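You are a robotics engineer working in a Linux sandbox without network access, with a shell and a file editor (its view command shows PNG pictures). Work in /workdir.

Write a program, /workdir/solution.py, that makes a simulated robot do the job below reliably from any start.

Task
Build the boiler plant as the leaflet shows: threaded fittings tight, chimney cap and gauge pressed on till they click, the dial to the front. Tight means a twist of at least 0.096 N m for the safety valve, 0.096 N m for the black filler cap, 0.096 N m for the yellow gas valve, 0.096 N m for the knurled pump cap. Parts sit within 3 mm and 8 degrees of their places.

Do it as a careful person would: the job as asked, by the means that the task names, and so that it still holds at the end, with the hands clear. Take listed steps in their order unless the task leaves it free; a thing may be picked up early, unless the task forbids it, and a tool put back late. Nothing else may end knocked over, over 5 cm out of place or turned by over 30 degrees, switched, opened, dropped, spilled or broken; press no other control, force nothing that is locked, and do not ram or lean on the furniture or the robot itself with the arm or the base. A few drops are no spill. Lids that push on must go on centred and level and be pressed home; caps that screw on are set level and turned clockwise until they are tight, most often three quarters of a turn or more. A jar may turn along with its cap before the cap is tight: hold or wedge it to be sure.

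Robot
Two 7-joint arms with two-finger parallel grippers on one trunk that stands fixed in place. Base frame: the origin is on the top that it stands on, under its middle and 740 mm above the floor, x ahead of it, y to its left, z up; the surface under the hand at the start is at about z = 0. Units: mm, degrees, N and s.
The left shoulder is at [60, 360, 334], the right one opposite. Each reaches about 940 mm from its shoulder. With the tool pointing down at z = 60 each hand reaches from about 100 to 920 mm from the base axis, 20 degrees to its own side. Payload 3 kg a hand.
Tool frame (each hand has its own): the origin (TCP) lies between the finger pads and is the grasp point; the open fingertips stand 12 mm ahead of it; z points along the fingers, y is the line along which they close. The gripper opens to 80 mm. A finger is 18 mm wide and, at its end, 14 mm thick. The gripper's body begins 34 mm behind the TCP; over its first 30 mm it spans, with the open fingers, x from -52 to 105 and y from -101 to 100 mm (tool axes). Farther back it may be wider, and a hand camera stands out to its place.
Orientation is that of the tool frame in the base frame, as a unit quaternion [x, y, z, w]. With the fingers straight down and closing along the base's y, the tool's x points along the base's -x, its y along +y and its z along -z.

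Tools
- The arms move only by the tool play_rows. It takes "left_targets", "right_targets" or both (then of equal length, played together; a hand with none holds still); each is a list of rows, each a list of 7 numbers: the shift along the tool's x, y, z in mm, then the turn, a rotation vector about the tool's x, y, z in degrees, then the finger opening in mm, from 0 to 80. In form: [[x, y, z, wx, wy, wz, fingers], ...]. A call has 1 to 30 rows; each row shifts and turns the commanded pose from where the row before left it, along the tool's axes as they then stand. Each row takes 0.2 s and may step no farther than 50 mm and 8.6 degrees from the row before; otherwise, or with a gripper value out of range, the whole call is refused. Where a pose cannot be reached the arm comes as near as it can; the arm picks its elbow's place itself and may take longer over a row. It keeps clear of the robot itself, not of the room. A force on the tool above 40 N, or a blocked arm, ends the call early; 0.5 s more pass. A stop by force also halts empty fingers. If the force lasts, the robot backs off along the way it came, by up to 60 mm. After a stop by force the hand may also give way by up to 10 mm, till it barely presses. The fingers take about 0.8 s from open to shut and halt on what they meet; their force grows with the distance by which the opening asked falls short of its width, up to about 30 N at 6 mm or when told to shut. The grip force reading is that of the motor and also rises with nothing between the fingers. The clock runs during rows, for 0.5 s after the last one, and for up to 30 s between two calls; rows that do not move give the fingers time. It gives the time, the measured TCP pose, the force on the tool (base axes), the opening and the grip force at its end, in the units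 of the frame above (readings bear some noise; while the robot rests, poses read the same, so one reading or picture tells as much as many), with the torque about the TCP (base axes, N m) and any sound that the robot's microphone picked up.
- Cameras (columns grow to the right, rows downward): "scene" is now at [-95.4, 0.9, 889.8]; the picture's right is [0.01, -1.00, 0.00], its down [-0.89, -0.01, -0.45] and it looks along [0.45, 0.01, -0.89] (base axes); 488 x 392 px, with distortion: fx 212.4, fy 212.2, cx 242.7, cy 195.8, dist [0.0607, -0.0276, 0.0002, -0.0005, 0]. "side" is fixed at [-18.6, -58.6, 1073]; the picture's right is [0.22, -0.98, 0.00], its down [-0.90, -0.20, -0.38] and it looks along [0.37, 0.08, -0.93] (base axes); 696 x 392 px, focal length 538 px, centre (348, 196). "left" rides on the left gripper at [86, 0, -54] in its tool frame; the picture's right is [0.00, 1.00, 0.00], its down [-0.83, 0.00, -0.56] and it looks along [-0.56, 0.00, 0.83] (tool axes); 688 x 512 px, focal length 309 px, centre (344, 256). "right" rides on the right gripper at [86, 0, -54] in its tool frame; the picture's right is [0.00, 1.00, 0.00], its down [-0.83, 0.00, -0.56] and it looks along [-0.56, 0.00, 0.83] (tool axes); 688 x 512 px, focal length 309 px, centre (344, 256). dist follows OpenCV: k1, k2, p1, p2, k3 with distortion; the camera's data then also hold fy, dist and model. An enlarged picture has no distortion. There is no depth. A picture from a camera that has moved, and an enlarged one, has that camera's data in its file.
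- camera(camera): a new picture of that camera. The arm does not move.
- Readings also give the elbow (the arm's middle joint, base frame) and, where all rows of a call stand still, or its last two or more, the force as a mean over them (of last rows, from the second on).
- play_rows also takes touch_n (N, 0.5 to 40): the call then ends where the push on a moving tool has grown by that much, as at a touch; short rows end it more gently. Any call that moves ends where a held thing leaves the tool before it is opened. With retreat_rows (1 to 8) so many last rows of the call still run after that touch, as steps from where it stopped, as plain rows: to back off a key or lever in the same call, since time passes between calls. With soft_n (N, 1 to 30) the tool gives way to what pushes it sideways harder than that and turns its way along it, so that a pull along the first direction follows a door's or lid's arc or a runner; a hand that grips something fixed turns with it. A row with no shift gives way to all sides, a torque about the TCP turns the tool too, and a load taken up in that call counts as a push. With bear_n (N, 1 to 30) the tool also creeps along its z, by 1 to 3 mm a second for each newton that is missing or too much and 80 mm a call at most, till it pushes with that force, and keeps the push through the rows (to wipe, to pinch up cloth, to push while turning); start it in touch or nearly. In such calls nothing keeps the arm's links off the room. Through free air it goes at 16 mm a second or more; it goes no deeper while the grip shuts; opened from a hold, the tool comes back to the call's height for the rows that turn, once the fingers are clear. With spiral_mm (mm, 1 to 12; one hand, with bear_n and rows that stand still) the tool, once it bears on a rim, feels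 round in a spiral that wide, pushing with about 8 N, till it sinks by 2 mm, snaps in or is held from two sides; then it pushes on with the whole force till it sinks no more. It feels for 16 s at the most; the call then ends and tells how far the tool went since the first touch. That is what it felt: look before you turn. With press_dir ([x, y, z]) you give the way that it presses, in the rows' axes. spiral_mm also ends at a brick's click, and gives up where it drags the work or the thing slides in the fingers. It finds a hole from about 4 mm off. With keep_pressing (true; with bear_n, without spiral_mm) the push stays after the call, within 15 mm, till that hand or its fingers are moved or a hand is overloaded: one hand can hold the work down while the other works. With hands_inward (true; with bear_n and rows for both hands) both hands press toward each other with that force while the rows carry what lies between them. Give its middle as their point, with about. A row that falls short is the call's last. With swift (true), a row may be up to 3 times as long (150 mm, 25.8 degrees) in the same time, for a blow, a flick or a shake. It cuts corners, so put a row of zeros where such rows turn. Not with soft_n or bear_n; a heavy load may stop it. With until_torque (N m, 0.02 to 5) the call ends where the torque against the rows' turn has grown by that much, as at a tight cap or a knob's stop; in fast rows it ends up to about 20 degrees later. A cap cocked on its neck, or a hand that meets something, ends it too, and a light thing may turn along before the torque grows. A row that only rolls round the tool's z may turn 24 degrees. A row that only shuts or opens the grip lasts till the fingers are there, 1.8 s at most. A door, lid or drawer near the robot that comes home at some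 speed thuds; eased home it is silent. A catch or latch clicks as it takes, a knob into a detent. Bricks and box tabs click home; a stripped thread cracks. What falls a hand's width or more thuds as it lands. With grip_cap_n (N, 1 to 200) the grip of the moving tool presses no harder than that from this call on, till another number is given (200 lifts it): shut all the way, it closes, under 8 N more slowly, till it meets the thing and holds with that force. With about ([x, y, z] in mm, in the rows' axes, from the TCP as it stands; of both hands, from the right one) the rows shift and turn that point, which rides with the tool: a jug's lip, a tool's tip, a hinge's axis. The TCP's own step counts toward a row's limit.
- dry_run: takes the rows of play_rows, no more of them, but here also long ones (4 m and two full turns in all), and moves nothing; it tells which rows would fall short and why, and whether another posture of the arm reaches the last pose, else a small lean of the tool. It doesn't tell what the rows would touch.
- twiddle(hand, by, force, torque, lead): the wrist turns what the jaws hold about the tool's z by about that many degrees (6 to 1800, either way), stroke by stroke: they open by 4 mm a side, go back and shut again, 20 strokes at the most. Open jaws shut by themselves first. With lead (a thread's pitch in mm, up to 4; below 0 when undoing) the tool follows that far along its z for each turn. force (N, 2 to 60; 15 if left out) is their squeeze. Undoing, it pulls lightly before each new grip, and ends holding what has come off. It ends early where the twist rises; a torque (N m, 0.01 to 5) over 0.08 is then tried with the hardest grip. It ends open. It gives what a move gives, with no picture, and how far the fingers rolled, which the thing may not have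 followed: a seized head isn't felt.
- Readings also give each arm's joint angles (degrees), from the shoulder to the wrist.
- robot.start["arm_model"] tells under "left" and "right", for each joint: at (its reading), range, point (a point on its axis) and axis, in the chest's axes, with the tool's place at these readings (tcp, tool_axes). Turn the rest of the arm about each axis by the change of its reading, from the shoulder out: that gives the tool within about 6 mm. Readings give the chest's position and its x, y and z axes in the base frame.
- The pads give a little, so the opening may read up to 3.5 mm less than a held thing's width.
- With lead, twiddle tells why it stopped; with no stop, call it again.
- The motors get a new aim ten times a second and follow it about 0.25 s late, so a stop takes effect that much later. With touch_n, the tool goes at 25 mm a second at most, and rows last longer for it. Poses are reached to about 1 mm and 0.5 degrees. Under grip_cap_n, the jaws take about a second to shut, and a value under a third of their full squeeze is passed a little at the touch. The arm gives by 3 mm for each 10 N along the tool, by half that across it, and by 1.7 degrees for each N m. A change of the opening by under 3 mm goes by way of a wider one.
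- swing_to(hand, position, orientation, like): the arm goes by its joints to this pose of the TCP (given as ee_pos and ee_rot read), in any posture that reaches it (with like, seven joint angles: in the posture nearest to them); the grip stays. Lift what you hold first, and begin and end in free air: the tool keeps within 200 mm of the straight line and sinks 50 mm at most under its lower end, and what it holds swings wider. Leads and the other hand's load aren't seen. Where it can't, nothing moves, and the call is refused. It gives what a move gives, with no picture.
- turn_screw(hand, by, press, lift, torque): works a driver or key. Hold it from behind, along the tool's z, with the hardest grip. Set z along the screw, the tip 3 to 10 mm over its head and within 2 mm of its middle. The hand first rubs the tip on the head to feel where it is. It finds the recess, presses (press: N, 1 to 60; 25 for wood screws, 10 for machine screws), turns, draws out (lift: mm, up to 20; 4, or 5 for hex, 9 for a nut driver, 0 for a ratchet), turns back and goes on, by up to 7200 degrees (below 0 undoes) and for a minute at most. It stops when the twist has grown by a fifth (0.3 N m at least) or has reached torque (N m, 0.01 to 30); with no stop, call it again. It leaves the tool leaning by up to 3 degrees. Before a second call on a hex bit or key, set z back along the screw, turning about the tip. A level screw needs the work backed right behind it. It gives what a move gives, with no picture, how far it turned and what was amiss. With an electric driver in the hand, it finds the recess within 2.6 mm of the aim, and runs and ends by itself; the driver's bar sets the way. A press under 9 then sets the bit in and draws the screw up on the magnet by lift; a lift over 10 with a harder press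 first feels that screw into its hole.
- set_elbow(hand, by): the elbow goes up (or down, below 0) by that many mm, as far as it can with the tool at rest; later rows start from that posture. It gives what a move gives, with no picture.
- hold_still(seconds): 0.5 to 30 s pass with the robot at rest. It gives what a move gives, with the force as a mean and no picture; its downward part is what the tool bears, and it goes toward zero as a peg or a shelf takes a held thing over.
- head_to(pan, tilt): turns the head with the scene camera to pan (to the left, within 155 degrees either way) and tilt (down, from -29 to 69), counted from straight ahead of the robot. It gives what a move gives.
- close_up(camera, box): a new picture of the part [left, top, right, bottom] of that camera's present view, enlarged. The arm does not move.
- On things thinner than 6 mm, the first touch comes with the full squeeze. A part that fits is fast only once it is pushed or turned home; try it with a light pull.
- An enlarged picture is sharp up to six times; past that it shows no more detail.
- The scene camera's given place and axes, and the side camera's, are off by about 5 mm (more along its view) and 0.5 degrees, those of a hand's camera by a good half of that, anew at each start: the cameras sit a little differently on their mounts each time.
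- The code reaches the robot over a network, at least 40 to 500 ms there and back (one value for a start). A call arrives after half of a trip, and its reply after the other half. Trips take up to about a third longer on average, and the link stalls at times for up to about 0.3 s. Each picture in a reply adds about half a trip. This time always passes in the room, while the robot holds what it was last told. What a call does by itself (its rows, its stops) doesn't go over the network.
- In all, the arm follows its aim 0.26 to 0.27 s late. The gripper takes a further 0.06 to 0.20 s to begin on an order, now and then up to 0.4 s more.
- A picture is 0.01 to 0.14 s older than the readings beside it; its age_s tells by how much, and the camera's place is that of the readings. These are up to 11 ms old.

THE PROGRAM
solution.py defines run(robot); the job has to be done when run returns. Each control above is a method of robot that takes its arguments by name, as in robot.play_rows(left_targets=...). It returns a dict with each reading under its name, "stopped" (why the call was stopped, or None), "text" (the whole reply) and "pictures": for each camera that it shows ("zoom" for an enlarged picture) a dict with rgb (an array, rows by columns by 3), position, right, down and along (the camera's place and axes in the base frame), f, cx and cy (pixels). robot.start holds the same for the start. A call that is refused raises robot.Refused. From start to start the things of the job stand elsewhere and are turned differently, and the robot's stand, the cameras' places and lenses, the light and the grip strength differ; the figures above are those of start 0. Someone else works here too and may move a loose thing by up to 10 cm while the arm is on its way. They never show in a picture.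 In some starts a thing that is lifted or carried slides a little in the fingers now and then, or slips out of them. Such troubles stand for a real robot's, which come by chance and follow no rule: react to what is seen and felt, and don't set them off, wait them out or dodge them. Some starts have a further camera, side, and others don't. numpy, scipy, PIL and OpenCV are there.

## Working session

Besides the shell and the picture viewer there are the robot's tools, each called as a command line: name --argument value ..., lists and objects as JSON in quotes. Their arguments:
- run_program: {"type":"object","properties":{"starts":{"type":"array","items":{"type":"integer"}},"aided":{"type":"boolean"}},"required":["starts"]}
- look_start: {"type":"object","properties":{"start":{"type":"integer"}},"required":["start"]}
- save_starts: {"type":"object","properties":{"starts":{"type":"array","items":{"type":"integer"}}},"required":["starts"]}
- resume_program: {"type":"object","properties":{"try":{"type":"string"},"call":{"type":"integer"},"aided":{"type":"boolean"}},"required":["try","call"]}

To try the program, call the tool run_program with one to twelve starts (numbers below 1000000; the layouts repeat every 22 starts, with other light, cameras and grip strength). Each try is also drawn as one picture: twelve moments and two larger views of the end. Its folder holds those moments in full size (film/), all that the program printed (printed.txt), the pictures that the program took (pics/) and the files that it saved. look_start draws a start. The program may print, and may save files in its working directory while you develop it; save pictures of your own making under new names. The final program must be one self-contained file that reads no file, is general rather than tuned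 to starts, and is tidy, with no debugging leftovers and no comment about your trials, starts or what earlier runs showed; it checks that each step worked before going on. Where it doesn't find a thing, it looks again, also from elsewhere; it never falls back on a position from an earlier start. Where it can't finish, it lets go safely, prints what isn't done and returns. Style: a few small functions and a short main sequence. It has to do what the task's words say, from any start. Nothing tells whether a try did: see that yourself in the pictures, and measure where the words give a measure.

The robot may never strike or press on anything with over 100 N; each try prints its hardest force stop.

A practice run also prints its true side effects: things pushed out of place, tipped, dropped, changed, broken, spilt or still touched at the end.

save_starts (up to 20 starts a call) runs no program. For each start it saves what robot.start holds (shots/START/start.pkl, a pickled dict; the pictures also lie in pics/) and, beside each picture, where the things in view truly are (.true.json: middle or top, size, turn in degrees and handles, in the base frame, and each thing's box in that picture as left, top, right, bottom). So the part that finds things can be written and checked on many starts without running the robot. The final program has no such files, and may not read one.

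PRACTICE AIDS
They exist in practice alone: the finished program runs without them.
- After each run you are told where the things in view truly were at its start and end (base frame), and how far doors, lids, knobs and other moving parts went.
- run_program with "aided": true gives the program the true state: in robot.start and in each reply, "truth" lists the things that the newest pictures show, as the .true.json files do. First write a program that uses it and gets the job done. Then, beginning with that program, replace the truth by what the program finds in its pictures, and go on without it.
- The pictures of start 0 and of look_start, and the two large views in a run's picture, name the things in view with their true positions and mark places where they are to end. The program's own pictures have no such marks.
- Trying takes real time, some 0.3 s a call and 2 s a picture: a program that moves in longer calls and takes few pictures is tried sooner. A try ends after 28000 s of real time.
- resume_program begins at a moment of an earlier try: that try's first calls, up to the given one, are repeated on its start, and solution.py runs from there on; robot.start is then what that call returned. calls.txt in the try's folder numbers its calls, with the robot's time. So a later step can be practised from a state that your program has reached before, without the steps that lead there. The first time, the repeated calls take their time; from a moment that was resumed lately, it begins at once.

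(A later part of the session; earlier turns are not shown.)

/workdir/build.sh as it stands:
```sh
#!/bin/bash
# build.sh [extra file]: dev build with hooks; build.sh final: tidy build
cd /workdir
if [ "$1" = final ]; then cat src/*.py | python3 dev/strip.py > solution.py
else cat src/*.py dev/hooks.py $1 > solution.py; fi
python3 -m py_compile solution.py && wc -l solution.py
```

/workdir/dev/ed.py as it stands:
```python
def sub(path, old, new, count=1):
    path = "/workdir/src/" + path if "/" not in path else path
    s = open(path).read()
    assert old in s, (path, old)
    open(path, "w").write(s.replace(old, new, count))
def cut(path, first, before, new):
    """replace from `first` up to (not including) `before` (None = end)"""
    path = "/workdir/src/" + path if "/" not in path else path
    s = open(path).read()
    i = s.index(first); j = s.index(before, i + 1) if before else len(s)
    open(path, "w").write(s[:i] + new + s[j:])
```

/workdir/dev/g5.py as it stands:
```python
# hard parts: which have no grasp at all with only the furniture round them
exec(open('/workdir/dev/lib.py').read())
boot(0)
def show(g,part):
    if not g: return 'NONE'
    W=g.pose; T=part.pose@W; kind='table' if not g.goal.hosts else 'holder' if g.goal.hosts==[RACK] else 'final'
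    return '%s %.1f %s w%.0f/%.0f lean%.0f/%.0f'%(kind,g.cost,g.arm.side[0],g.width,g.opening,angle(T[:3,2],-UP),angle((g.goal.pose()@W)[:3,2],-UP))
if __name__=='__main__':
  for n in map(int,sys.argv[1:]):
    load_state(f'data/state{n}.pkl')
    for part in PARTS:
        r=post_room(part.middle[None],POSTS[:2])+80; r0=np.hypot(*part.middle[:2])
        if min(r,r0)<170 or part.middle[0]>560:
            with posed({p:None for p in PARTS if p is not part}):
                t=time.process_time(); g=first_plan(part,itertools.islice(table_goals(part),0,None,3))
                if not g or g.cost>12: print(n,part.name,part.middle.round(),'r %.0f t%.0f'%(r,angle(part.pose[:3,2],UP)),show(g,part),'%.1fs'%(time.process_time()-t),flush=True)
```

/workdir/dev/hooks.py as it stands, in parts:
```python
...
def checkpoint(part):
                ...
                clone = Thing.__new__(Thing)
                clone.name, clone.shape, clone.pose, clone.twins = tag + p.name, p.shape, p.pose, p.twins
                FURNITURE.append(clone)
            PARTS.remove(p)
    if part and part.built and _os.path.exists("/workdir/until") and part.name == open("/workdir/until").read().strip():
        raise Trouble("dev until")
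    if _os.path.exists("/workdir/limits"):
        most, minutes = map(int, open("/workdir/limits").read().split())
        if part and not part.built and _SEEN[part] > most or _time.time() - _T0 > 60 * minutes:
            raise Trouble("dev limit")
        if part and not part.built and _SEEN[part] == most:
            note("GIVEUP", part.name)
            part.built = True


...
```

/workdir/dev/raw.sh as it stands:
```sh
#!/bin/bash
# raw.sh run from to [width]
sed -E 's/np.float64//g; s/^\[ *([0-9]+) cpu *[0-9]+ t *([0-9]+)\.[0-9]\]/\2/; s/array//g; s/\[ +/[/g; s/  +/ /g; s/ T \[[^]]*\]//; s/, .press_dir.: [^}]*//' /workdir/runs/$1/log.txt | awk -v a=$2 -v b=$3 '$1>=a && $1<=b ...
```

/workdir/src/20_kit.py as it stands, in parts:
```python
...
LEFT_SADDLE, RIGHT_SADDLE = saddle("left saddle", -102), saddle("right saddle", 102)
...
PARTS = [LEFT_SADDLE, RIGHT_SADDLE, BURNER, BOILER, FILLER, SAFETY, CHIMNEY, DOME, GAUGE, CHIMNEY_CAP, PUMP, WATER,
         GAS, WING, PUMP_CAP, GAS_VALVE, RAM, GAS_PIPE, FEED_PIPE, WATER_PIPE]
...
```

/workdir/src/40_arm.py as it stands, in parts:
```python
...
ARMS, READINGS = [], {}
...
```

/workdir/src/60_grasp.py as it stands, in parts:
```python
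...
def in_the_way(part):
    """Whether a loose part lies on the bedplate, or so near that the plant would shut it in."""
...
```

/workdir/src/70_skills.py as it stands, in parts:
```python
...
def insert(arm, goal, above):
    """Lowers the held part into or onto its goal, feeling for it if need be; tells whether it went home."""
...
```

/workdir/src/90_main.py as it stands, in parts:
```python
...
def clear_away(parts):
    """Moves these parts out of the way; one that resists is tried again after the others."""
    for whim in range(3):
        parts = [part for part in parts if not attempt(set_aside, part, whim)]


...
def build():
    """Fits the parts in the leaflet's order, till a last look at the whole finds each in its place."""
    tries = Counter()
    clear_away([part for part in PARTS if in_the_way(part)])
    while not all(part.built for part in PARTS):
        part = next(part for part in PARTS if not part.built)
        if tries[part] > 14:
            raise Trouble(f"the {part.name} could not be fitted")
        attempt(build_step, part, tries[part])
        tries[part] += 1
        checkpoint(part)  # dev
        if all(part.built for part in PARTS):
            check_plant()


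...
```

```bash
cd /workdir; dev/raw.sh 031_start37 0 1400 170 | grep -v -E "view|travel|guess|choose" | head -70
```

```text
1117 play l 22 [478.9 105.5 136.2] F [0.4 0.5 0.5] w 18.8 
1121 play l 10 [405.3 124.9 138.8] F [0.4 0.6 0.7] w 18.8 
1121 inspect left saddle 0.48 0.39 [425. 54. 31.] tilt 0 d[1.36 0.64 0.25] tilt 0.4 yaw 0.5
1121 PLAN left saddle 12.24 left 59.50 75.50 [6.97 -0. 31.94] lean 25 []
1131 play l 26 [425.1 74.7 68.6] F [-0.8 -0.3 0.6] w 75.1 
1131 hover left saddle 0.30 8.00 d[0.12 -0.11 0.01] tilt 0.0 yaw -0.5
1133 play l 4 [425.2 71.1 63.1] F [0.1 0.4 -0.7] w 75.1 
1136 play l 8 {'touch_n': 5} [424.4 59.7 39.3] F [0.5 -0.1 0.3] w 75.1 
1138 play l 1 [424.2 59.7 39.4] F [0. -0.2 0.3] w 59.4 
1138 gripped left saddle 59.4 59.50 -0.57 -0.59 -0.66 24.3
1140 play l 8 {'touch_n': 12} [424.5 60. 64.4] F [-0.5 -1.8 -4.3] w 59.4 
1147 play l 46 [544.8 285.6 73.9] F [0.8 1.3 1. ] w 59.8 
1151 play l 46 [553.4 376.8 53.2] F [0.1 -0.2 -1.5] w 59.8 
1153 play l 11 {'touch_n': 3} [555.2 377.4 33.9] F [1. -1.5 0.2] w 59.8 row 9: touch; 
1154 play l 1 [555.2 377.4 33.9] F [-0.5 0.8 0.4] w 65.5 
1156 play l 6 [540.5 376.8 64.8] F [-0.3 0.4 0.2] w 65.5 
1163 play l 32 [381.7 585.5 347.1] F [0.4 0. 0.1] w 65.5 
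1164 play l 32 [368.7 579.2 359.9] F [-0.5 -1. 0.4] w 65.5 
1170 play r 22 [462.7 -218. 136.8] F [-0.7 -0.3 0.1] w 40.4 
1172 play r 8 [406.5 -224.5 136.7] F [-0.1 -0.1 -0.6] w 40.4 
1172 TROUBLE the right saddle is not where it was
1176 play r 8 [433.3 -143.5 219.1] F [0.7 -0.6 0. ] w 40.4 
1180 play r 16 [455.2 26.1 218.8] F [-0.4 0.4 -0.2] w 40.4 
1187 play r 34 [299.1 -13.7 222.5] F [0. -0.3 0.5] w 40.4 
1189 play r 34 [278.5 -21.3 218.9] F [0.4 -0.3 0.7] w 40.4 
1192 play r 10 [341.4 -89.5 240.1] F [0. 0.2 0.4] w 40.4 
1192 CHECK plate d[-1.05 -0.15 -0. ] tilt 0.0 yaw 0.3
1197 play r 15 [370.5 -579.4 362. ] F [-0.7 -0.6 -0.2] w 40.4 
1199 play l 10 [547.3 364.8 157.5] F [0.4 -0.4 0.4] w 65.5 
1205 play l 22 [577.4 452. 131.7] F [-0.3 0.4 0.2] w 65.5 
1205 SITS NOT right saddle 0.27 [5. 4.01 -7.57] [-4.12 -2.05 0.63] 0.27
1212 play l 20 [369.2 580.7 359. ] F [0.3 0.3 0.3] w 65.5 
1217 play r 22 [461.9 -216.4 139.1] F [-0.7 -0.1 0.3] w 40.4 
1220 play r 8 [407.2 -222.4 136.4] F [-0.3 -1. -0.6] w 40.4 
1220 SITS NOT right saddle 0.12 [-1.89 1.56 -1.27] [2.21 0.04 0.81] 0.14
1220 sits burner 0.42 [-0.4 0.92 0.44] [0.03 0.01 -0.08] 0
1225 play r 16 [492.4 -45.9 230.2] F [-0.2 -0.7 0.3] w 40.4 
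1231 play r 20 [389.3 -75.1 243.9] F [0. 0.4 0.4] w 40.4 
1234 play r 8 [413. -91.4 231.9] F [0. -0.2 0.8] w 40.4 
1239 play r 22 [481. -124.5 211.1] F [-0.1 -0.8 0.1] w 40.4 
1243 play r 10 [480.4 -118.5 159.8] F [-0.2 0.9 -0.2] w 40.4 
1247 play r 17 [425.3 -214.9 160.2] F [0.5 -0.2 0.4] w 40.4 
1252 play r 18 [370.5 -117.9 160. ] F [-0.2 0. 0.3] w 40.4 
1254 play r 7 [411.1 -124.7 169.2] F [-0.4 0.5 -0.3] w 40.4 
1261 play r 29 [509. -198.9 198.1] F [0.2 -0.4 -0.1] w 40.4 
1261 SEARCHED right saddle [426. -150. 0.] [517. -76. 10.] 0.41 0.81
1268 play r 22 [346.2 -47.2 171.3] F [0.4 -0.1 -0.5] w 40.4 
1270 play r 4 [350.2 -65.2 170.9] F [0.3 0.4 0.7] w 40.4 
1270 inspect burner 0.56 0.46 [408. -49. 33.] tilt 0 d[-0.03 -0.59 0.18] tilt 0.0 yaw 0.0
1270 NOGRASP burner [408. -49. 33.]
1270 TROUBLE the burner cannot be moved aside
1274 play r 7 [376.2 -36.1 243.6] F [0.1 -0.6 -1. ] w 40.4 
1280 play r 22 [472.5 -101. 229.6] F [0.4 -0.1 -0.4] w 40.4 
1280 TROUBLE the boiler is not where it was
1283 play r 5 [427.8 -75.8 241.5] F [-0.8 0.2 0.2] w 40.4 
1289 play r 23 [276.9 -21.8 218.3] F [-0.4 -0.4 0.3] w 40.4 
1296 play r 35 [417.2 40.1 223.9] F [0. -0.5 0.5] w 40.4 
1298 play r 35 [436.3 41.5 218.9] F [-0.2 0.5 -0.7] w 40.4 
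1303 play r 21 [379.8 -154.3 219.5] F [-0.6 -0.5 -0.1] w 40.4 
1303 CHECK plate d[-0.19 0.23 -0. ] tilt 0.0 yaw -0.0
1303 sits burner 0.40 [-0.61 0.77 0.97] [0.12 0.1 0.06] 0
1305 play r 3 [418. -143.1 198.1] F [0.3 0.1 0.2] w 40.4 
1310 play r 19 [462.5 -2.2 160.9] F [0.7 -0.6 -0.5] w 40.4 
1317 play r 33 [334.7 -19.5 197. ] F [-0.2 -0.4 0. ] w 40.4 
1319 play r 33 [323.3 -21.5 196.7] F [-0.4 0. 0. ] w 40.4 
1325 play r 24 [500.1 -93.8 199.1] F [0.1 0.9 0.2] w 40.4 
1329 play r 14 [450.1 7.5 160.7] F [0.3 -0.3 0.5] w 40.4 
1337 play r 14 [340.4 -457.9 232.3] F [0.1 -0.5 0.2] w 40.4 
1341 play r 10 [259. -540.9 232.5] F [-0.6 -0.1 1.2] w 40.4 
1344 play r 8 [490.8 -470.7 249. ] F [-0.2 -0.4 -0.1] w 40.4 
```

```bash
cd /workdir; cat dev/strip.py; python3 - <<'E'
import sys; sys.path.insert(0,'dev')
from ed import *
sub('src/90_main.py','''    clear_away([part for part in PARTS if in_the_way(part)])
''','''    if not LEFT_SADDLE.built:  # dev
        clear_away([part for part in PARTS if in_the_way(part)])
''')
E
./build.sh
```

```text
import sys
out, dedent = [], None
for l in sys.stdin.read().split("\n"):
    ind = len(l) - len(l.lstrip())
    if dedent is not None and l.strip() and ind <= dedent: dedent = None
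    if l.endswith("# dev"):
        if l.split("  # dev")[0].rstrip().endswith(":"): dedent = ind
        continue
    out.append(l[4:] if dedent is not None else l)
print("\n".join(out), end="")
2104 solution.py
```

resume_program --try "028_start37" --call 573

```text
start 37: the program ran to its end; ended at 1288 s after 69 calls; force stops 0; side effects: none; picture: runs/032_start37/film.png
truly, at the start (base frame, mm): boiler bedplate middle [380.0, -50.0, 7.0], turned -90.0 degrees; ceramic burner middle [328.0, 281.0, 34.0], turned -78.0 degrees; boiler saddle middle [192.0, 251.0, 30.0], turned -103.0 degrees; boiler saddle middle [137.0, 117.0, 23.0], turned 71.0 degrees; copper boiler middle [479.0, 272.0, 47.0], turned -78.0 degrees; steam dome middle [429.0, -381.0, 25.0], turned -178.0 degrees; black chimney middle [270.0, 141.0, 40.0], turned -78.0 degrees; red gas tank middle [144.0, -55.0, 31.0], turned 170.0 degrees; blue water tank middle [200.0, 30.0, 24.0], turned 80.0 degrees; hand pump middle [405.0, 302.0, 34.0], turned -78.0 degrees; wing valve middle [389.0, -214.0, 10.0], turned 148.0 degrees; pump ram middle [270.0, -512.0, 24.0], turned -56.0 degrees; yellow gas pipe middle [290.0, -160.0, 12.0], turned 93.0 degrees; white feed pipe middle [493.0, -130.0, 21.0], turned -126.0 degrees; blue water pipe middle [411.0, -119.0, 29.0], turned -137.0 degrees; safety valve middle [182.0, -335.0, 12.0], turned -169.0 degrees
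truly, at the end (base frame, mm): boiler bedplate middle [380.0, -50.0, 7.0], turned -90.0 degrees; ceramic burner middle [407.0, -50.0, 32.0], turned -90.0 degrees; boiler saddle middle [425.0, 53.0, 31.0], turned -90.0 degrees; boiler saddle middle [425.0, -151.0, 31.0], turned -90.0 degrees; copper boiler middle [416.0, -49.0, 79.0], turned -90.0 degrees; steam dome middle [429.0, -381.0, 25.0], turned -178.0 degrees; black chimney middle [270.0, 141.0, 40.0], turned -78.0 degrees; red gas tank middle [144.0, -55.0, 31.0], turned 170.0 degrees; blue water tank middle [200.0, 30.0, 24.0], turned 80.0 degrees; hand pump middle [405.0, 302.0, 34.0], turned -78.0 degrees; wing valve middle [525.0, -418.0, 16.0], turned 91.0 degrees; pump ram middle [270.0, -512.0, 24.0], turned -56.0 degrees; yellow gas pipe middle [350.0, -300.0, 17.0], turned -180.0 degrees; white feed pipe middle [472.0, -276.0, 32.0], turned -77.0 degrees; blue water pipe middle [559.0, -508.0, 21.0], turned 180.0 degrees; safety valve middle [425.0, -21.0, 123.0], turned -6.0 degrees
Stopped: dev until
Not done: chimney, dome, gauge, chimney cap, pump, water tank, gas tank, wing valve, pump cap, gas valve, pump ram, yellow pipe, white pipe, blue pipe
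```

```bash
cd /workdir; dev/raw.sh 032_start37 0 1500 130 | grep -E "PLAN|stroke|gripped|margin|sits|SITS|TROU"
```

```text
1109 sits safety valve 0.48 [-0.06 0. 2.97] [-0.06 0.34 -0. ] 0
1109 PLAN safety valve 9.30 right 18.40 23.40 [-0.11 -0.02 18.27] lean 0 108
1140 gripped safety valve 17.0 18.40 -0.99 0.22 0.13 24.8
1143 stroke 0 108.36 T 0.02 F [0.5 -3.2 3.5] 0
1153 stroke 1 107.63 T 0.00 F [0.3 -1.3 -1.8] 0
1162 stroke 2 108.36 T 0.03 F [0.6 -2.9 1.3] 0
1171 stroke 3 107.89 T -0.01 F [1. -0.6 -0.8] 0
1180 stroke 4 108.25 T 0.01 F [2.2 -3.5 0.2] 0
1189 stroke 5 107.89 T 0.02 F [1.2 -3. 0.2] 0
1197 stroke 6 107.89 T 0.02 F [-1.2 -3.9 0.1] 0
1207 stroke 7 108.25 T 0.00 F [-0.9 -4.1 3.5] 0
1216 stroke 8 107.78 T 0.03 F [1.5 0. -0.4] 0
1225 stroke 9 107.89 T 0.01 F [0.1 -2.9 0.8] 0
1233 stroke 10 108.25 T 0.00 F [0.9 -5.1 -0.1] 0
1243 stroke 11 107.16 T -0.12 F [0.4 -0.8 -0.5] 0
1249 stroke 12 8.52 T 0.05 F [0.3 -0.9 1. ] 1
1253 stroke 13 1.19 T 0.03 F [-0.4 -1.7 0.9] 2
1255 stroke 14 1.19 T 0.04 F [-0.2 -1.3 0.4] 3
1260 margin 0.14 True 0.98 24.8
1264 margin 0.17 True 1.45 24.8
1269 margin 0.20 True 1.34 25.0
1273 margin 0.25 True 1.81 24.5
1283 sits safety valve 0.44 [-0.08 -0.07 -0.36] [-0.13 0.38 0. ] 0
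```

```bash
cd /workdir; export OMP_NUM_THREADS=1 OPENBLAS_NUM_THREADS=1; rm -f until margin; echo "4 25" > limits; cat dev/g1.py; ls data; (nohup python3 dev/g1.py $(ls data | grep -o 'state[0-9]*' | cut -c6- | sort -n) > tmp/reh.txt 2>&1 &)
```

```text
# kinematic rehearsal of the build on surveyed layouts
exec(open('/workdir/dev/lib.py').read())
boot(0); QUIET=True
LOG=[]
def look_at(*a,**k): return []
def check_plant(): pass
def checkpoint(p): pass
def sits(part,views): return all(h is PLATE or h.built for h in part.hosts) and apart(frame(part.pose[:3,3]),frame(part.place[:3,3]))[0]<6 and part.pose[2,2]>.99
def show(g,part):
    W=g.pose; T=part.pose@W; kind='T' if not g.goal.hosts else 'H' if g.goal.hosts==[RACK] else ''
    return '%s%s:%.0f%s'%(part.name.replace(' ','_'),kind and '>'+kind,g.cost,g.arm.side[0])
def move(part,views,choose_grasp,whim):
    g=None
    for more in range(0,8,3):
        g=choose_grasp(part,whim+more//3)
        break
    if not g: LOG.append('NOGRASP-'+part.name.replace(' ','_')); return None
    if g.cost>10 or g.goal.hosts!=part.hosts: LOG.append(show(g,part))
    tw,_=stance(g.arm,part,inv(g.pose),g.width,g.goal,Relief([part]))
    part.pose=g.goal.pose()@tw
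    part.fast=part.finish=='click' and g.goal.hosts==part.hosts
    MOVES[0]+=1
    return g
def tighten(part,views,whim):
    g=turning_grasp(part,whim)
    if not g: LOG.append('NOTURN-'+part.name); raise Trouble('x')
    LOG.append('(%s %d/%.0f)'%(part.name[:3],g.stroke,g.cost)); part.fast=True; part.pose=part.place
for n in map(int,sys.argv[1:]):
    load_state(f'data/state{n}.pkl'); LOG.clear(); MOVES=[0]; t=time.process_time()
    try: build()
    except Trouble as e: LOG.append('FAILED '+str(e))
    out=[k+('x%d'%len(list(g)) if 0 else '') for k,g in itertools.groupby(LOG)]
    print(n,'moves',MOVES[0],'cpu %.0f'%(time.process_time()-t),' '.join(out),flush=True)
col_true0.npy
col_true8.npy
dry.pkl
found0.pkl
found1.pkl
found10.pkl
found15.pkl
found18.pkl
found19.pkl
found2.pkl
found3.pkl
found4.pkl
found5.pkl
found6.pkl
found7.pkl
found8.pkl
found9.pkl
state0.pkl
state1.pkl
state10.pkl
state11.pkl
state12.pkl
state13.pkl
state14.pkl
state15.pkl
state16.pkl
state17.pkl
state18.pkl
state19.pkl
state2.pkl
state3.pkl
state4.pkl
state5.pkl
state6.pkl
state7.pkl
state8.pkl
state9.pkl
true0.pkl
true1.pkl
true10.pkl
true15.pkl
true18.pkl
true19.pkl
true2.pkl
true3.pkl
true4.pkl
true5.pkl
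true6.pkl
true7.pkl
true8.pkl
true9.pkl
```

resume_program --try "028_start32" --call 1221

```text
start 32: the program ran to its end; ended at 2771 s after 34 calls; force stops 0; side effects: none; picture: runs/033_start32/film.png
truly, at the start (base frame, mm): boiler bedplate middle [380.0, 50.0, 7.0], turned -90.0 degrees; ceramic burner middle [328.0, 381.0, 34.0], turned -78.0 degrees; boiler saddle middle [201.0, 404.0, 33.0], turned 41.0 degrees; boiler saddle middle [203.0, 319.0, 31.0], turned -105.0 degrees; copper boiler middle [479.0, 372.0, 47.0], turned -78.0 degrees; steam dome middle [347.0, -413.0, 15.0], turned -23.0 degrees; black chimney middle [311.0, 218.0, 40.0], turned 59.0 degrees; red gas tank middle [150.0, 88.0, 31.0], turned 177.0 degrees; blue water tank middle [209.0, 167.0, 24.0], turned -146.0 degrees; hand pump middle [405.0, 402.0, 34.0], turned -78.0 degrees; wing valve middle [231.0, -5.0, 10.0], turned -52.0 degrees; pump ram middle [418.0, -415.0, 24.0], turned -19.0 degrees; yellow gas pipe middle [444.0, -206.0, 31.0], turned 98.0 degrees; white feed pipe middle [181.0, -263.0, 21.0], turned -86.0 degrees; blue water pipe middle [192.0, -334.0, 7.0], turned -138.0 degrees; safety valve middle [363.0, 70.0, 30.0], turned 137.0 degrees
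truly, at the end (base frame, mm): boiler bedplate middle [380.0, 50.0, 7.0], turned -90.0 degrees; ceramic burner middle [407.0, 49.0, 32.0], turned -90.0 degrees; boiler saddle middle [425.0, -52.0, 31.0], turned -90.0 degrees; boiler saddle middle [425.0, 151.0, 31.0], turned 90.0 degrees; copper boiler middle [416.0, 49.0, 79.0], turned -90.0 degrees; steam dome middle [424.0, 41.0, 116.0], turned -176.0 degrees; black chimney middle [424.0, 117.0, 132.0], turned -139.0 degrees; red gas tank middle [326.0, 132.0, 39.0], turned -90.0 degrees; blue water tank middle [322.0, -63.0, 32.0], turned -84.0 degrees; hand pump middle [322.0, 25.0, 32.0], turned -90.0 degrees; wing valve middle [322.0, 32.0, 39.0], turned -70.0 degrees; pump ram middle [322.0, 4.0, 52.0], turned 114.0 degrees; yellow gas pipe middle [352.0, 106.0, 69.0], turned 0.0 degrees; white feed pipe middle [354.0, 68.0, 69.0], turned 180.0 degrees; blue water pipe middle [192.0, -334.0, 7.0], turned -138.0 degrees; safety valve middle [424.0, 77.0, 123.0], turned 173.0 degrees
Stopped: dev limit
Not done: white pipe, blue pipe
```

```bash
cd /workdir; dev/raw.sh 033_start32 0 5500 130 | grep -E "PLAN|gripped|SITS|TROU|sits (gauge|white|blue)|inspect|lowered|spiral [a-z]|until_torque|touch_n': 3|snap"; cat tmp/reh.txt | cut -c1-260
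```

```text
2706 SITS NOT white pipe 0.51 [0.84 -5.27 -0.18] [0.2 -0.17 10.17] 0.51
2706 inspect white pipe 0.50 -9.00 [355. 63. 69.] tilt 0 d[-0.13 -5.66 -1.87] tilt 1.5 yaw 7.8
2706 PLAN white pipe 5.66 right 11.90 27.90 [2.33 0. 42.08] lean 5 ['pump', 'boiler']
2730 gripped white pipe 10.8 11.90 0.40 -0.13 -0.08 26.0
2762 lowered white pipe [0.55 0.08 -0.27]
0 moves 23 cpu 70 gas_valve>H:5l yellow_pipe>T:22r white_pipe>H:5l left_saddle:12l (fil 105/7) (saf 108/9) chimney_cap:12l wing_valve:14l pump_cap:11l (pum 24/17) (gas 108/6) blue_pipe:13l
1 moves 25 cpu 53 dome>T:5l wing_valve>H:12l gas_valve>T:5l white_pipe>H:14l filler_cap>T:12l filler_cap:14l (fil 105/7) (saf 108/9) dome:13r gauge:18r chimney_cap:14l wing_valve:12l pump_cap:11l (pum 21/17) (gas 108/5)
2 moves 23 cpu 68 gas_valve>H:6l yellow_pipe>H:3r white_pipe>H:4l left_saddle:13r right_saddle:15l boiler:15l filler_cap:11l (fil 102/7) (saf 108/9) chimney_cap:14l wing_valve:11r pump_cap:10l (pum 21/17) (gas 63/8)
3 moves 13 cpu 21 (fil 105/7) (saf 108/9) chimney_cap:14r NOGRASP-wing_valve FAILED the wing valve could not be fitted
4 moves 24 cpu 73 safety_valve>H:4l pump>T:10r gas_valve>H:5l (fil 105/7) (saf 108/9) dome>T:16l chimney_cap:12l wing_valve:11r pump_cap:11l (pum 21/17) (gas 108/6)
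5 moves 25 cpu 77 left_saddle>T:13r safety_valve>H:7r yellow_pipe>H:3l left_saddle:17r (fil 102/7) (saf 105/9) chimney_cap>T:17l chimney_cap>T:11l chimney_cap:15l pump:11l gas_tank:19l wing_valve:11r pump_cap:11l (pum 21/17) (gas 108/5)
6 moves 26 cpu 71 yellow_pipe>T:15r white_pipe>T:11r blue_pipe>H:25l burner:14r filler_cap>T:7l filler_cap:14l (fil 102/7) (saf 108/9) chimney_cap:11l wing_valve:11l pump_cap:10l (pum 18/17) (gas 78/6) white_pipe>T:7r white_pipe>T:23l
7 moves 23 cpu 73 safety_valve>T:8r burner:12l (fil 105/7) safety_valve:26r (saf 108/9) chimney_cap:12l gas_tank:17r wing_valve:11l pump_cap:10l (pum 18/17) (gas 78/6) yellow_pipe>T:9r yellow_pipe>H:20l blue_pipe:13l
8 moves 23 cpu 62 wing_valve>H:11l gas_valve>H:5l left_saddle:12r right_saddle:10r (fil 102/7) (saf 108/9) chimney_cap:14l wing_valve:12l pump_cap:11l (pum 21/17) (gas 108/5) white_pipe>T:15r blue_pipe:10r
9 moves 21 cpu 67 safety_valve>H:4l right_saddle:15r burner:11l filler_cap:13l (fil 102/7) (saf 108/9) dome:13r chimney_cap:10l wing_valve:11r pump_cap:11l (pum 21/17) (gas 69/6)
10 moves 23 cpu 60 safety_valve>H:4l left_saddle:10l right_saddle:13r (fil 105/7) (saf 108/9) chimney_cap:11l wing_valve:11l pump_cap:10l (pum 18/17) (gas 78/6) white_pipe:13l blue_pipe>T:17l blue_pipe>H:20l
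11 moves 23 cpu 60 gas_valve>H:5l pump_ram>H:4r left_saddle:11r burner:10l filler_cap>T:18r filler_cap:16r (fil 102/7) (saf 108/9) chimney_cap:12l wing_valve:11l pump_cap:11l (pum 21/17) (gas 108/6) blue_pipe:16r
12 moves 27 cpu 62 gas_valve>H:5l white_pipe>T:3r (fil 105/7) (saf 108/9) NOGRASP-chimney_cap pump>T:19l chimney_cap>T:13l chimney_cap:25r wing_valve:11r pump_cap:11l (pum 18/16) (gas 72/6) pump_ram:15r yellow_pipe>H:17r blue_pipe>T:12r blue_pipe>H:19l
13 moves 23 cpu 63 gas_valve>H:6l blue_pipe>H:3r left_saddle:10l (fil 105/7) (saf 108/9) chimney_cap:11l wing_valve:13l pump_cap:10l (pum 18/17) (gas 72/6) white_pipe>T:24l
14 moves 22 cpu 57 yellow_pipe>H:6l white_pipe>H:5l (fil 102/7) (saf 108/9) chimney_cap:10l gas_tank:12r wing_valve:11l pump_cap:11l (pum 18/17) (gas 78/6)
15 moves 28 cpu 79 wing_valve>T:21r yellow_pipe>T:18r white_pipe>H:7l blue_pipe>T:3r (fil 105/7) NOGRASP-safety_valve gauge>T:7l safety_valve:12l (saf 108/9) chimney_cap:14l wing_valve>T:12r wing_valve>T:20l wing_valve:11r pump_cap:11r (pum 21/17) (gas 108/5) 
16 moves 22 cpu 63 right_saddle>T:23r white_pipe>H:6l left_saddle:11l burner:16l (fil 105/7) (saf 108/9) chimney_cap:10l wing_valve:11l pump_cap:10l (pum 18/17) (gas 72/6) pump_ram:11l
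17 moves 26 cpu 73 NOGRASP-burner safety_valve>H:4l dome>T:7l yellow_pipe>T:9r white_pipe>H:5r NOGRASP-burner burner:12r (fil 105/7) (saf 108/9) chimney_cap:11l wing_valve:19r pump_cap:10l (pum 18/17) (gas 72/6) yellow_pipe>T:7r yellow_pipe>H:24l
18 moves 24 cpu 74 right_saddle>T:24l safety_valve>H:5l white_pipe>T:9r left_saddle:12l (fil 102/7) (saf 108/9) chimney_cap:10l pump:10l wing_valve:11r pump_cap:11r (pum 18/17) (gas 111/5) white_pipe>T:27r
19 moves 22 cpu 72 white_pipe>H:5r (fil 105/7) (saf 108/9) chimney_cap:15l pump>T:12r gas_tank:13l wing_valve:14l pump_cap:11l (pum 18/16) (gas 111/7)
```

```bash
cd /workdir; python3 - <<'E'
import sys; sys.path.insert(0,'dev')
from ed import *
sub('dev/hooks.py','_time.time() - _T0 > 60 * minutes','READINGS["time"] - ARMS[0].robot.start["time"] > minutes')
E
echo "5 520" > limits; ./build.sh; export OMP_NUM_THREADS=1 OPENBLAS_NUM_THREADS=1; (nohup python3 dev/g6.py data/state3.pkl:wing_valve data/state3.pkl:wing_valve:alone > tmp/w3.txt 2>&1 &)
```

```text
2104 solution.py
```

resume_program --try "028_start32" --call 1221

```text
start 32: the program ran to its end; ended at 2980 s after 143 calls; force stops 0; side effects: none; picture: runs/034_start32/film.png
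truly, at the start (base frame, mm): boiler bedplate middle [380.0, 50.0, 7.0], turned -90.0 degrees; ceramic burner middle [328.0, 381.0, 34.0], turned -78.0 degrees; boiler saddle middle [201.0, 404.0, 33.0], turned 41.0 degrees; boiler saddle middle [203.0, 319.0, 31.0], turned -105.0 degrees; copper boiler middle [479.0, 372.0, 47.0], turned -78.0 degrees; steam dome middle [347.0, -413.0, 15.0], turned -23.0 degrees; black chimney middle [311.0, 218.0, 40.0], turned 59.0 degrees; red gas tank middle [150.0, 88.0, 31.0], turned 177.0 degrees; blue water tank middle [209.0, 167.0, 24.0], turned -146.0 degrees; hand pump middle [405.0, 402.0, 34.0], turned -78.0 degrees; wing valve middle [231.0, -5.0, 10.0], turned -52.0 degrees; pump ram middle [418.0, -415.0, 24.0], turned -19.0 degrees; yellow gas pipe middle [444.0, -206.0, 31.0], turned 98.0 degrees; white feed pipe middle [181.0, -263.0, 21.0], turned -86.0 degrees; blue water pipe middle [192.0, -334.0, 7.0], turned -138.0 degrees; safety valve middle [363.0, 70.0, 30.0], turned 137.0 degrees
truly, at the end (base frame, mm): boiler bedplate middle [380.0, 50.0, 7.0], turned -90.0 degrees; ceramic burner middle [407.0, 49.0, 32.0], turned -90.0 degrees; boiler saddle middle [425.0, -52.0, 31.0], turned -90.0 degrees; boiler saddle middle [425.0, 151.0, 31.0], turned 90.0 degrees; copper boiler middle [416.0, 49.0, 79.0], turned -90.0 degrees; steam dome middle [425.0, 41.0, 116.0], turned -176.0 degrees; black chimney middle [425.0, 117.0, 132.0], turned -139.0 degrees; red gas tank middle [326.0, 132.0, 39.0], turned -90.0 degrees; blue water tank middle [322.0, -63.0, 32.0], turned -84.0 degrees; hand pump middle [322.0, 25.0, 32.0], turned -90.0 degrees; pump ram middle [322.0, 4.0, 52.0], turned 114.0 degrees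; yellow gas pipe middle [352.0, 106.0, 69.0], turned 0.0 degrees; white feed pipe middle [353.0, 69.0, 69.0], turned 180.0 degrees; blue water pipe middle [192.0, -334.0, 7.0], turned -138.0 degrees; safety valve middle [425.0, 77.0, 123.0], turned 173.0 degrees; black filler cap middle [425.0, 4.0, 111.0], turned 63.0 degrees
Stopped: dev limit
Not done: blue pipe
```

```bash
cd /workdir; dev/raw.sh 034_start32 2760 5500 150 | grep -E "PLAN|gripped|SITS|TROU|sits (gauge|white|blue)|inspect|lowered|spiral [a-z]|until_torque|touch_n': 3|snap"; cat tmp/w3.txt | cut -c1-200
```

```text
2760 lowered white pipe [-0.15 0.17 -0.39]
2773 sits white pipe 0.49 [-0.15 0.4 -0.41] [0.14 -0.22 0.18] 0
2782 inspect blue pipe 0.44 0.39 [191. -333. 6.] tilt 92 d[-0.1 0.02 0. ] tilt 0.8 yaw -0.1
2793 inspect blue pipe 0.46 0.10 [191. -333. 6.] tilt 92 d[-0.1 0.04 -0.22] tilt 0.3 yaw 0.0
2802 inspect blue pipe 0.42 0.40 [191. -333. 6.] tilt 92 d[0.38 0.01 0.13] tilt 0.3 yaw -0.0
2811 inspect blue pipe 0.47 0.10 [191. -333. 6.] tilt 92 d[0.03 -0.18 0.22] tilt 0.4 yaw 0.1
2820 inspect blue pipe 0.42 0.40 [191. -333. 6.] tilt 92 d[-0.31 0.34 -0.33] tilt 0.4 yaw -0.1
2856 SITS NOT gauge 0.40 [0.1 0.2 1.11] [-0.02 0.1 25.39] 0.40
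2872 SITS NOT gauge 0.55 [0.23 0.12 0.99] [0.13 0.12 25.19] 0.55
2872 sits white pipe 0.43 [-0.12 0.14 -0.46] [-0.14 -0.09 0.36] 0
2906 SITS NOT gauge 0.46 [0.16 0.25 0.95] [0.25 -0.02 25.48] 0.46
2906 inspect gauge 0.47 0.33 [424. -27. 129.] tilt 0 d[-0.63 -2.25 1.52] tilt 1.3 yaw 21.0
2906 PLAN gauge 2.88 right 13.40 29.40 [-0. 0. 50.46] lean 0 ['boiler']
2920 gripped gauge 12.6 13.40 -0.54 0.11 -0.66 25.4
2923 play r 8 {'touch_n': 3} [424.2 -26.7 175.8] F [-0.1 -1. -0.9] w 12.6 
2949 play r 8 {'touch_n': 5} [425.2 -26.6 149.5] F [-0.5 0. -0.8] w 12.6 row 8: touch; heard: snap
2949 lowered gauge [0.26 0.05 -0.15]
2964 sits gauge 0.51 [0.05 -0.05 -0.2 ] [0.27 -0.07 0.51] 0
2972 inspect blue pipe 0.44 0.39 [191. -333. 6.] tilt 92 d[0.36 -0.26 -0.29] tilt 0.2 yaw 0.0
data/state3.pkl wing valve 2734 holds 2 poses [ 605.19 -410.06    2.97] [ 0.03 -0.08 -1.  ] [-0.65 -0.76  0.04]
  l tot 119.1 ik 100.0 strain 100.0 post 342.1 fing 1.3 body 11.1 flaw 12.5 w 12 lean 3 [ 599. -417.   14.] [0.7 0.8 0. ]
  l tot 120.0 ik 100.8 strain 100.8 post 338.0 fing 1.3 body 14.1 flaw 12.5 w 12 lean 3 [ 599. -417.   14.] [-0.7 -0.8 -0. ]
  r tot 21.7 ik 0.0 strain 2.6 post 338.0 fing 1.3 body 14.1 flaw 12.5 w 12 lean 3 [ 599. -417.   14.] [-0.7 -0.8 -0. ]
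  r tot 124.9 ik 105.8 strain 105.8 post 342.1 fing 1.3 body 11.1 flaw 12.5 w 12 lean 3 [ 599. -417.   14.] [0.7 0.8 0. ]
   => NONE 0s
data/state3.pkl wing valve 2734 holds 2 poses [ 605.19 -410.06    2.97] [ 0.03 -0.08 -1.  ] [-0.65 -0.76  0.04]
  l tot 119.1 ik 100.0 strain 100.0 post 342.1 fing 1.3 body 20.0 flaw 12.5 w 12 lean 3 [ 599. -417.   14.] [0.7 0.8 0. ]
  l tot 120.0 ik 100.8 strain 100.8 post 338.0 fing 1.3 body 20.0 flaw 12.5 w 12 lean 3 [ 599. -417.   14.] [-0.7 -0.8 -0. ]
  r tot 21.7 ik 0.0 strain 2.6 post 338.0 fing 1.3 body 20.0 flaw 12.5 w 12 lean 3 [ 599. -417.   14.] [-0.7 -0.8 -0. ]
  r tot 124.9 ik 105.8 strain 105.8 post 342.1 fing 1.3 body 20.0 flaw 12.5 w 12 lean 3 [ 599. -417.   14.] [0.7 0.8 0. ]
   => NONE 0s
```

```bash
cd /workdir; export OMP_NUM_THREADS=1 OPENBLAS_NUM_THREADS=1; dev/raw.sh 034_start32 2775 2830 150 | grep -v -E "view|travel|play|choose"; ls runs/034_start32/states; grep -h "PLAN blue" runs/02[3-6]*_start10/log.txt | cut -c17-140; f=$(ls runs/034_start32/states/*.pkl | sort | tail -1); python3 dev/g6.py $f:blue_pipe data/state10.pkl:blue_pipe:alone | cut -c1-190
```

```text
2782 flip [138, -36]
2782 inspect blue pipe 0.44 0.39 [191. -333. 6.] tilt 92 d[-0.1 0.02 0. ] tilt 0.8 yaw -0.1
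2782 NOGRASP blue pipe [191. -333. 6.]
2782 CHECKPOINT 1265 blue pipe False rss 217
2793 flip [142, -42]
2793 inspect blue pipe 0.46 0.10 [191. -333. 6.] tilt 92 d[-0.1 0.04 -0.22] tilt 0.3 yaw 0.0
2793 NOGRASP blue pipe [191. -333. 6.]
2793 CHECKPOINT 1271 blue pipe False rss 219
2802 flip [136, -37]
2802 inspect blue pipe 0.42 0.40 [191. -333. 6.] tilt 92 d[0.38 0.01 0.13] tilt 0.3 yaw -0.0
2802 NOGRASP blue pipe [191. -333. 6.]
2802 CHECKPOINT 1277 blue pipe False rss 219
2811 flip [149, -43]
2811 inspect blue pipe 0.47 0.10 [191. -333. 6.] tilt 92 d[0.03 -0.18 0.22] tilt 0.4 yaw 0.1
2811 NOGRASP blue pipe [191. -333. 6.]
2811 CHECKPOINT 1283 blue pipe False rss 219
2820 flip [137, -36]
2820 inspect blue pipe 0.42 0.40 [191. -333. 6.] tilt 92 d[-0.31 0.34 -0.33] tilt 0.4 yaw -0.1
2820 NOGRASP blue pipe [191. -333. 6.]
2820 CHECKPOINT 1289 blue pipe False rss 219
2820 GIVEUP blue pipe
1253.pkl
1259.pkl
1265.pkl
1271.pkl
1277.pkl
1283.pkl
1289.pkl
1350.pkl
1356.pkl
1362.pkl
runs/034_start32/states/1362.pkl blue pipe 21414 holds 160 poses [ 191.01 -333.45    6.09] [-0.75 -0.66 -0.  ] [-0.66  0.75 -0.03]
  l tot 63.2 ik 0.1 strain 0.1 post -12.4 fing 1.1 body 7.5 flaw 6.7 w 12 lean 20 [ 186. -318.   16.] [ 0.7  0.6 -0.3]
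  l tot 63.2 ik 0.1 strain 0.1 post -12.4 fing 1.1 body 7.5 flaw 6.7 w 12 lean 20 [ 186. -318.   16.] [ 0.7  0.6 -0.3]
  l tot 75.3 ik 0.0 strain 3.0 post -17.9 fing 2.0 body 16.9 flaw 8.8 w 12 lean 15 [ 185. -318.   17.] [ 0.7  0.6 -0.3]
  l tot 75.3 ik 0.0 strain 3.0 post -17.9 fing 2.0 body 16.9 flaw 8.8 w 12 lean 15 [ 185. -318.   17.] [ 0.7  0.6 -0.3]
  r tot 171.6 ik 108.5 strain 108.5 post -12.4 fing 1.1 body 7.5 flaw 6.7 w 12 lean 20 [ 186. -318.   16.] [ 0.7  0.6 -0.3]
  r tot 171.6 ik 108.5 strain 108.5 post -12.4 fing 1.1 body 7.5 flaw 6.7 w 12 lean 20 [ 186. -318.   16.] [ 0.7  0.6 -0.3]
  r tot 173.0 ik 0.7 strain 0.7 post 3.8 fing 1.2 body -13.7 flaw 12.2 w 12 lean 55 [ 186. -317.   16.] [-0.5 -0.4  0.8]
  r tot 173.0 ik 0.7 strain 0.7 post 3.8 fing 1.2 body -13.7 flaw 12.2 w 12 lean 55 [ 186. -317.   16.] [-0.5 -0.4  0.8]
   => NONE 0s
data/state10.pkl blue pipe 21414 holds 298 poses [ 193.11 -334.63    7.04] [-0.74 -0.67 -0.  ] [-0.67  0.74 -0.03]
  l tot 40.5 ik 0.1 strain 0.1 post -5.2 fing 1.1 body 4.5 flaw 5.7 w 12 lean 25 [ 188. -318.   17.] [ 0.7  0.6 -0.4]
  l tot 40.5 ik 0.1 strain 0.1 post -5.2 fing 1.1 body 4.5 flaw 5.7 w 12 lean 25 [ 188. -318.   17.] [ 0.7  0.6 -0.4]
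  l tot 49.5 ik 0.1 strain 0.1 post -10.9 fing 2.1 body 8.1 flaw 6.7 w 12 lean 20 [ 188. -319.   17.] [ 0.7  0.6 -0.3]
  l tot 49.5 ik 0.1 strain 0.1 post -10.9 fing 2.1 body 8.1 flaw 6.7 w 12 lean 20 [ 188. -319.   17.] [ 0.7  0.6 -0.3]
  r tot 96.9 ik 5.0 strain 5.0 post -21.3 fing 1.6 body 4.3 flaw 12.1 w 12 lean 40 [ 187. -319.   17.] [-0.6 -0.5  0.6]
  r tot 96.9 ik 5.0 strain 5.0 post -21.3 fing 1.6 body 4.3 flaw 12.1 w 12 lean 40 [ 187. -319.   17.] [-0.6 -0.5  0.6]
  r tot 101.9 ik 3.1 strain 3.1 post -12.4 fing 1.1 body -2.1 flaw 9.0 w 12 lean 45 [ 188. -319.   17.] [-0.5 -0.5  0.7]
  r tot 101.9 ik 3.1 strain 3.1 post -12.4 fing 1.1 body -2.1 flaw 9.0 w 12 lean 45 [ 188. -319.   17.] [-0.5 -0.5  0.7]
   => table 16.5 l w12/19 lean25/25 1s
```

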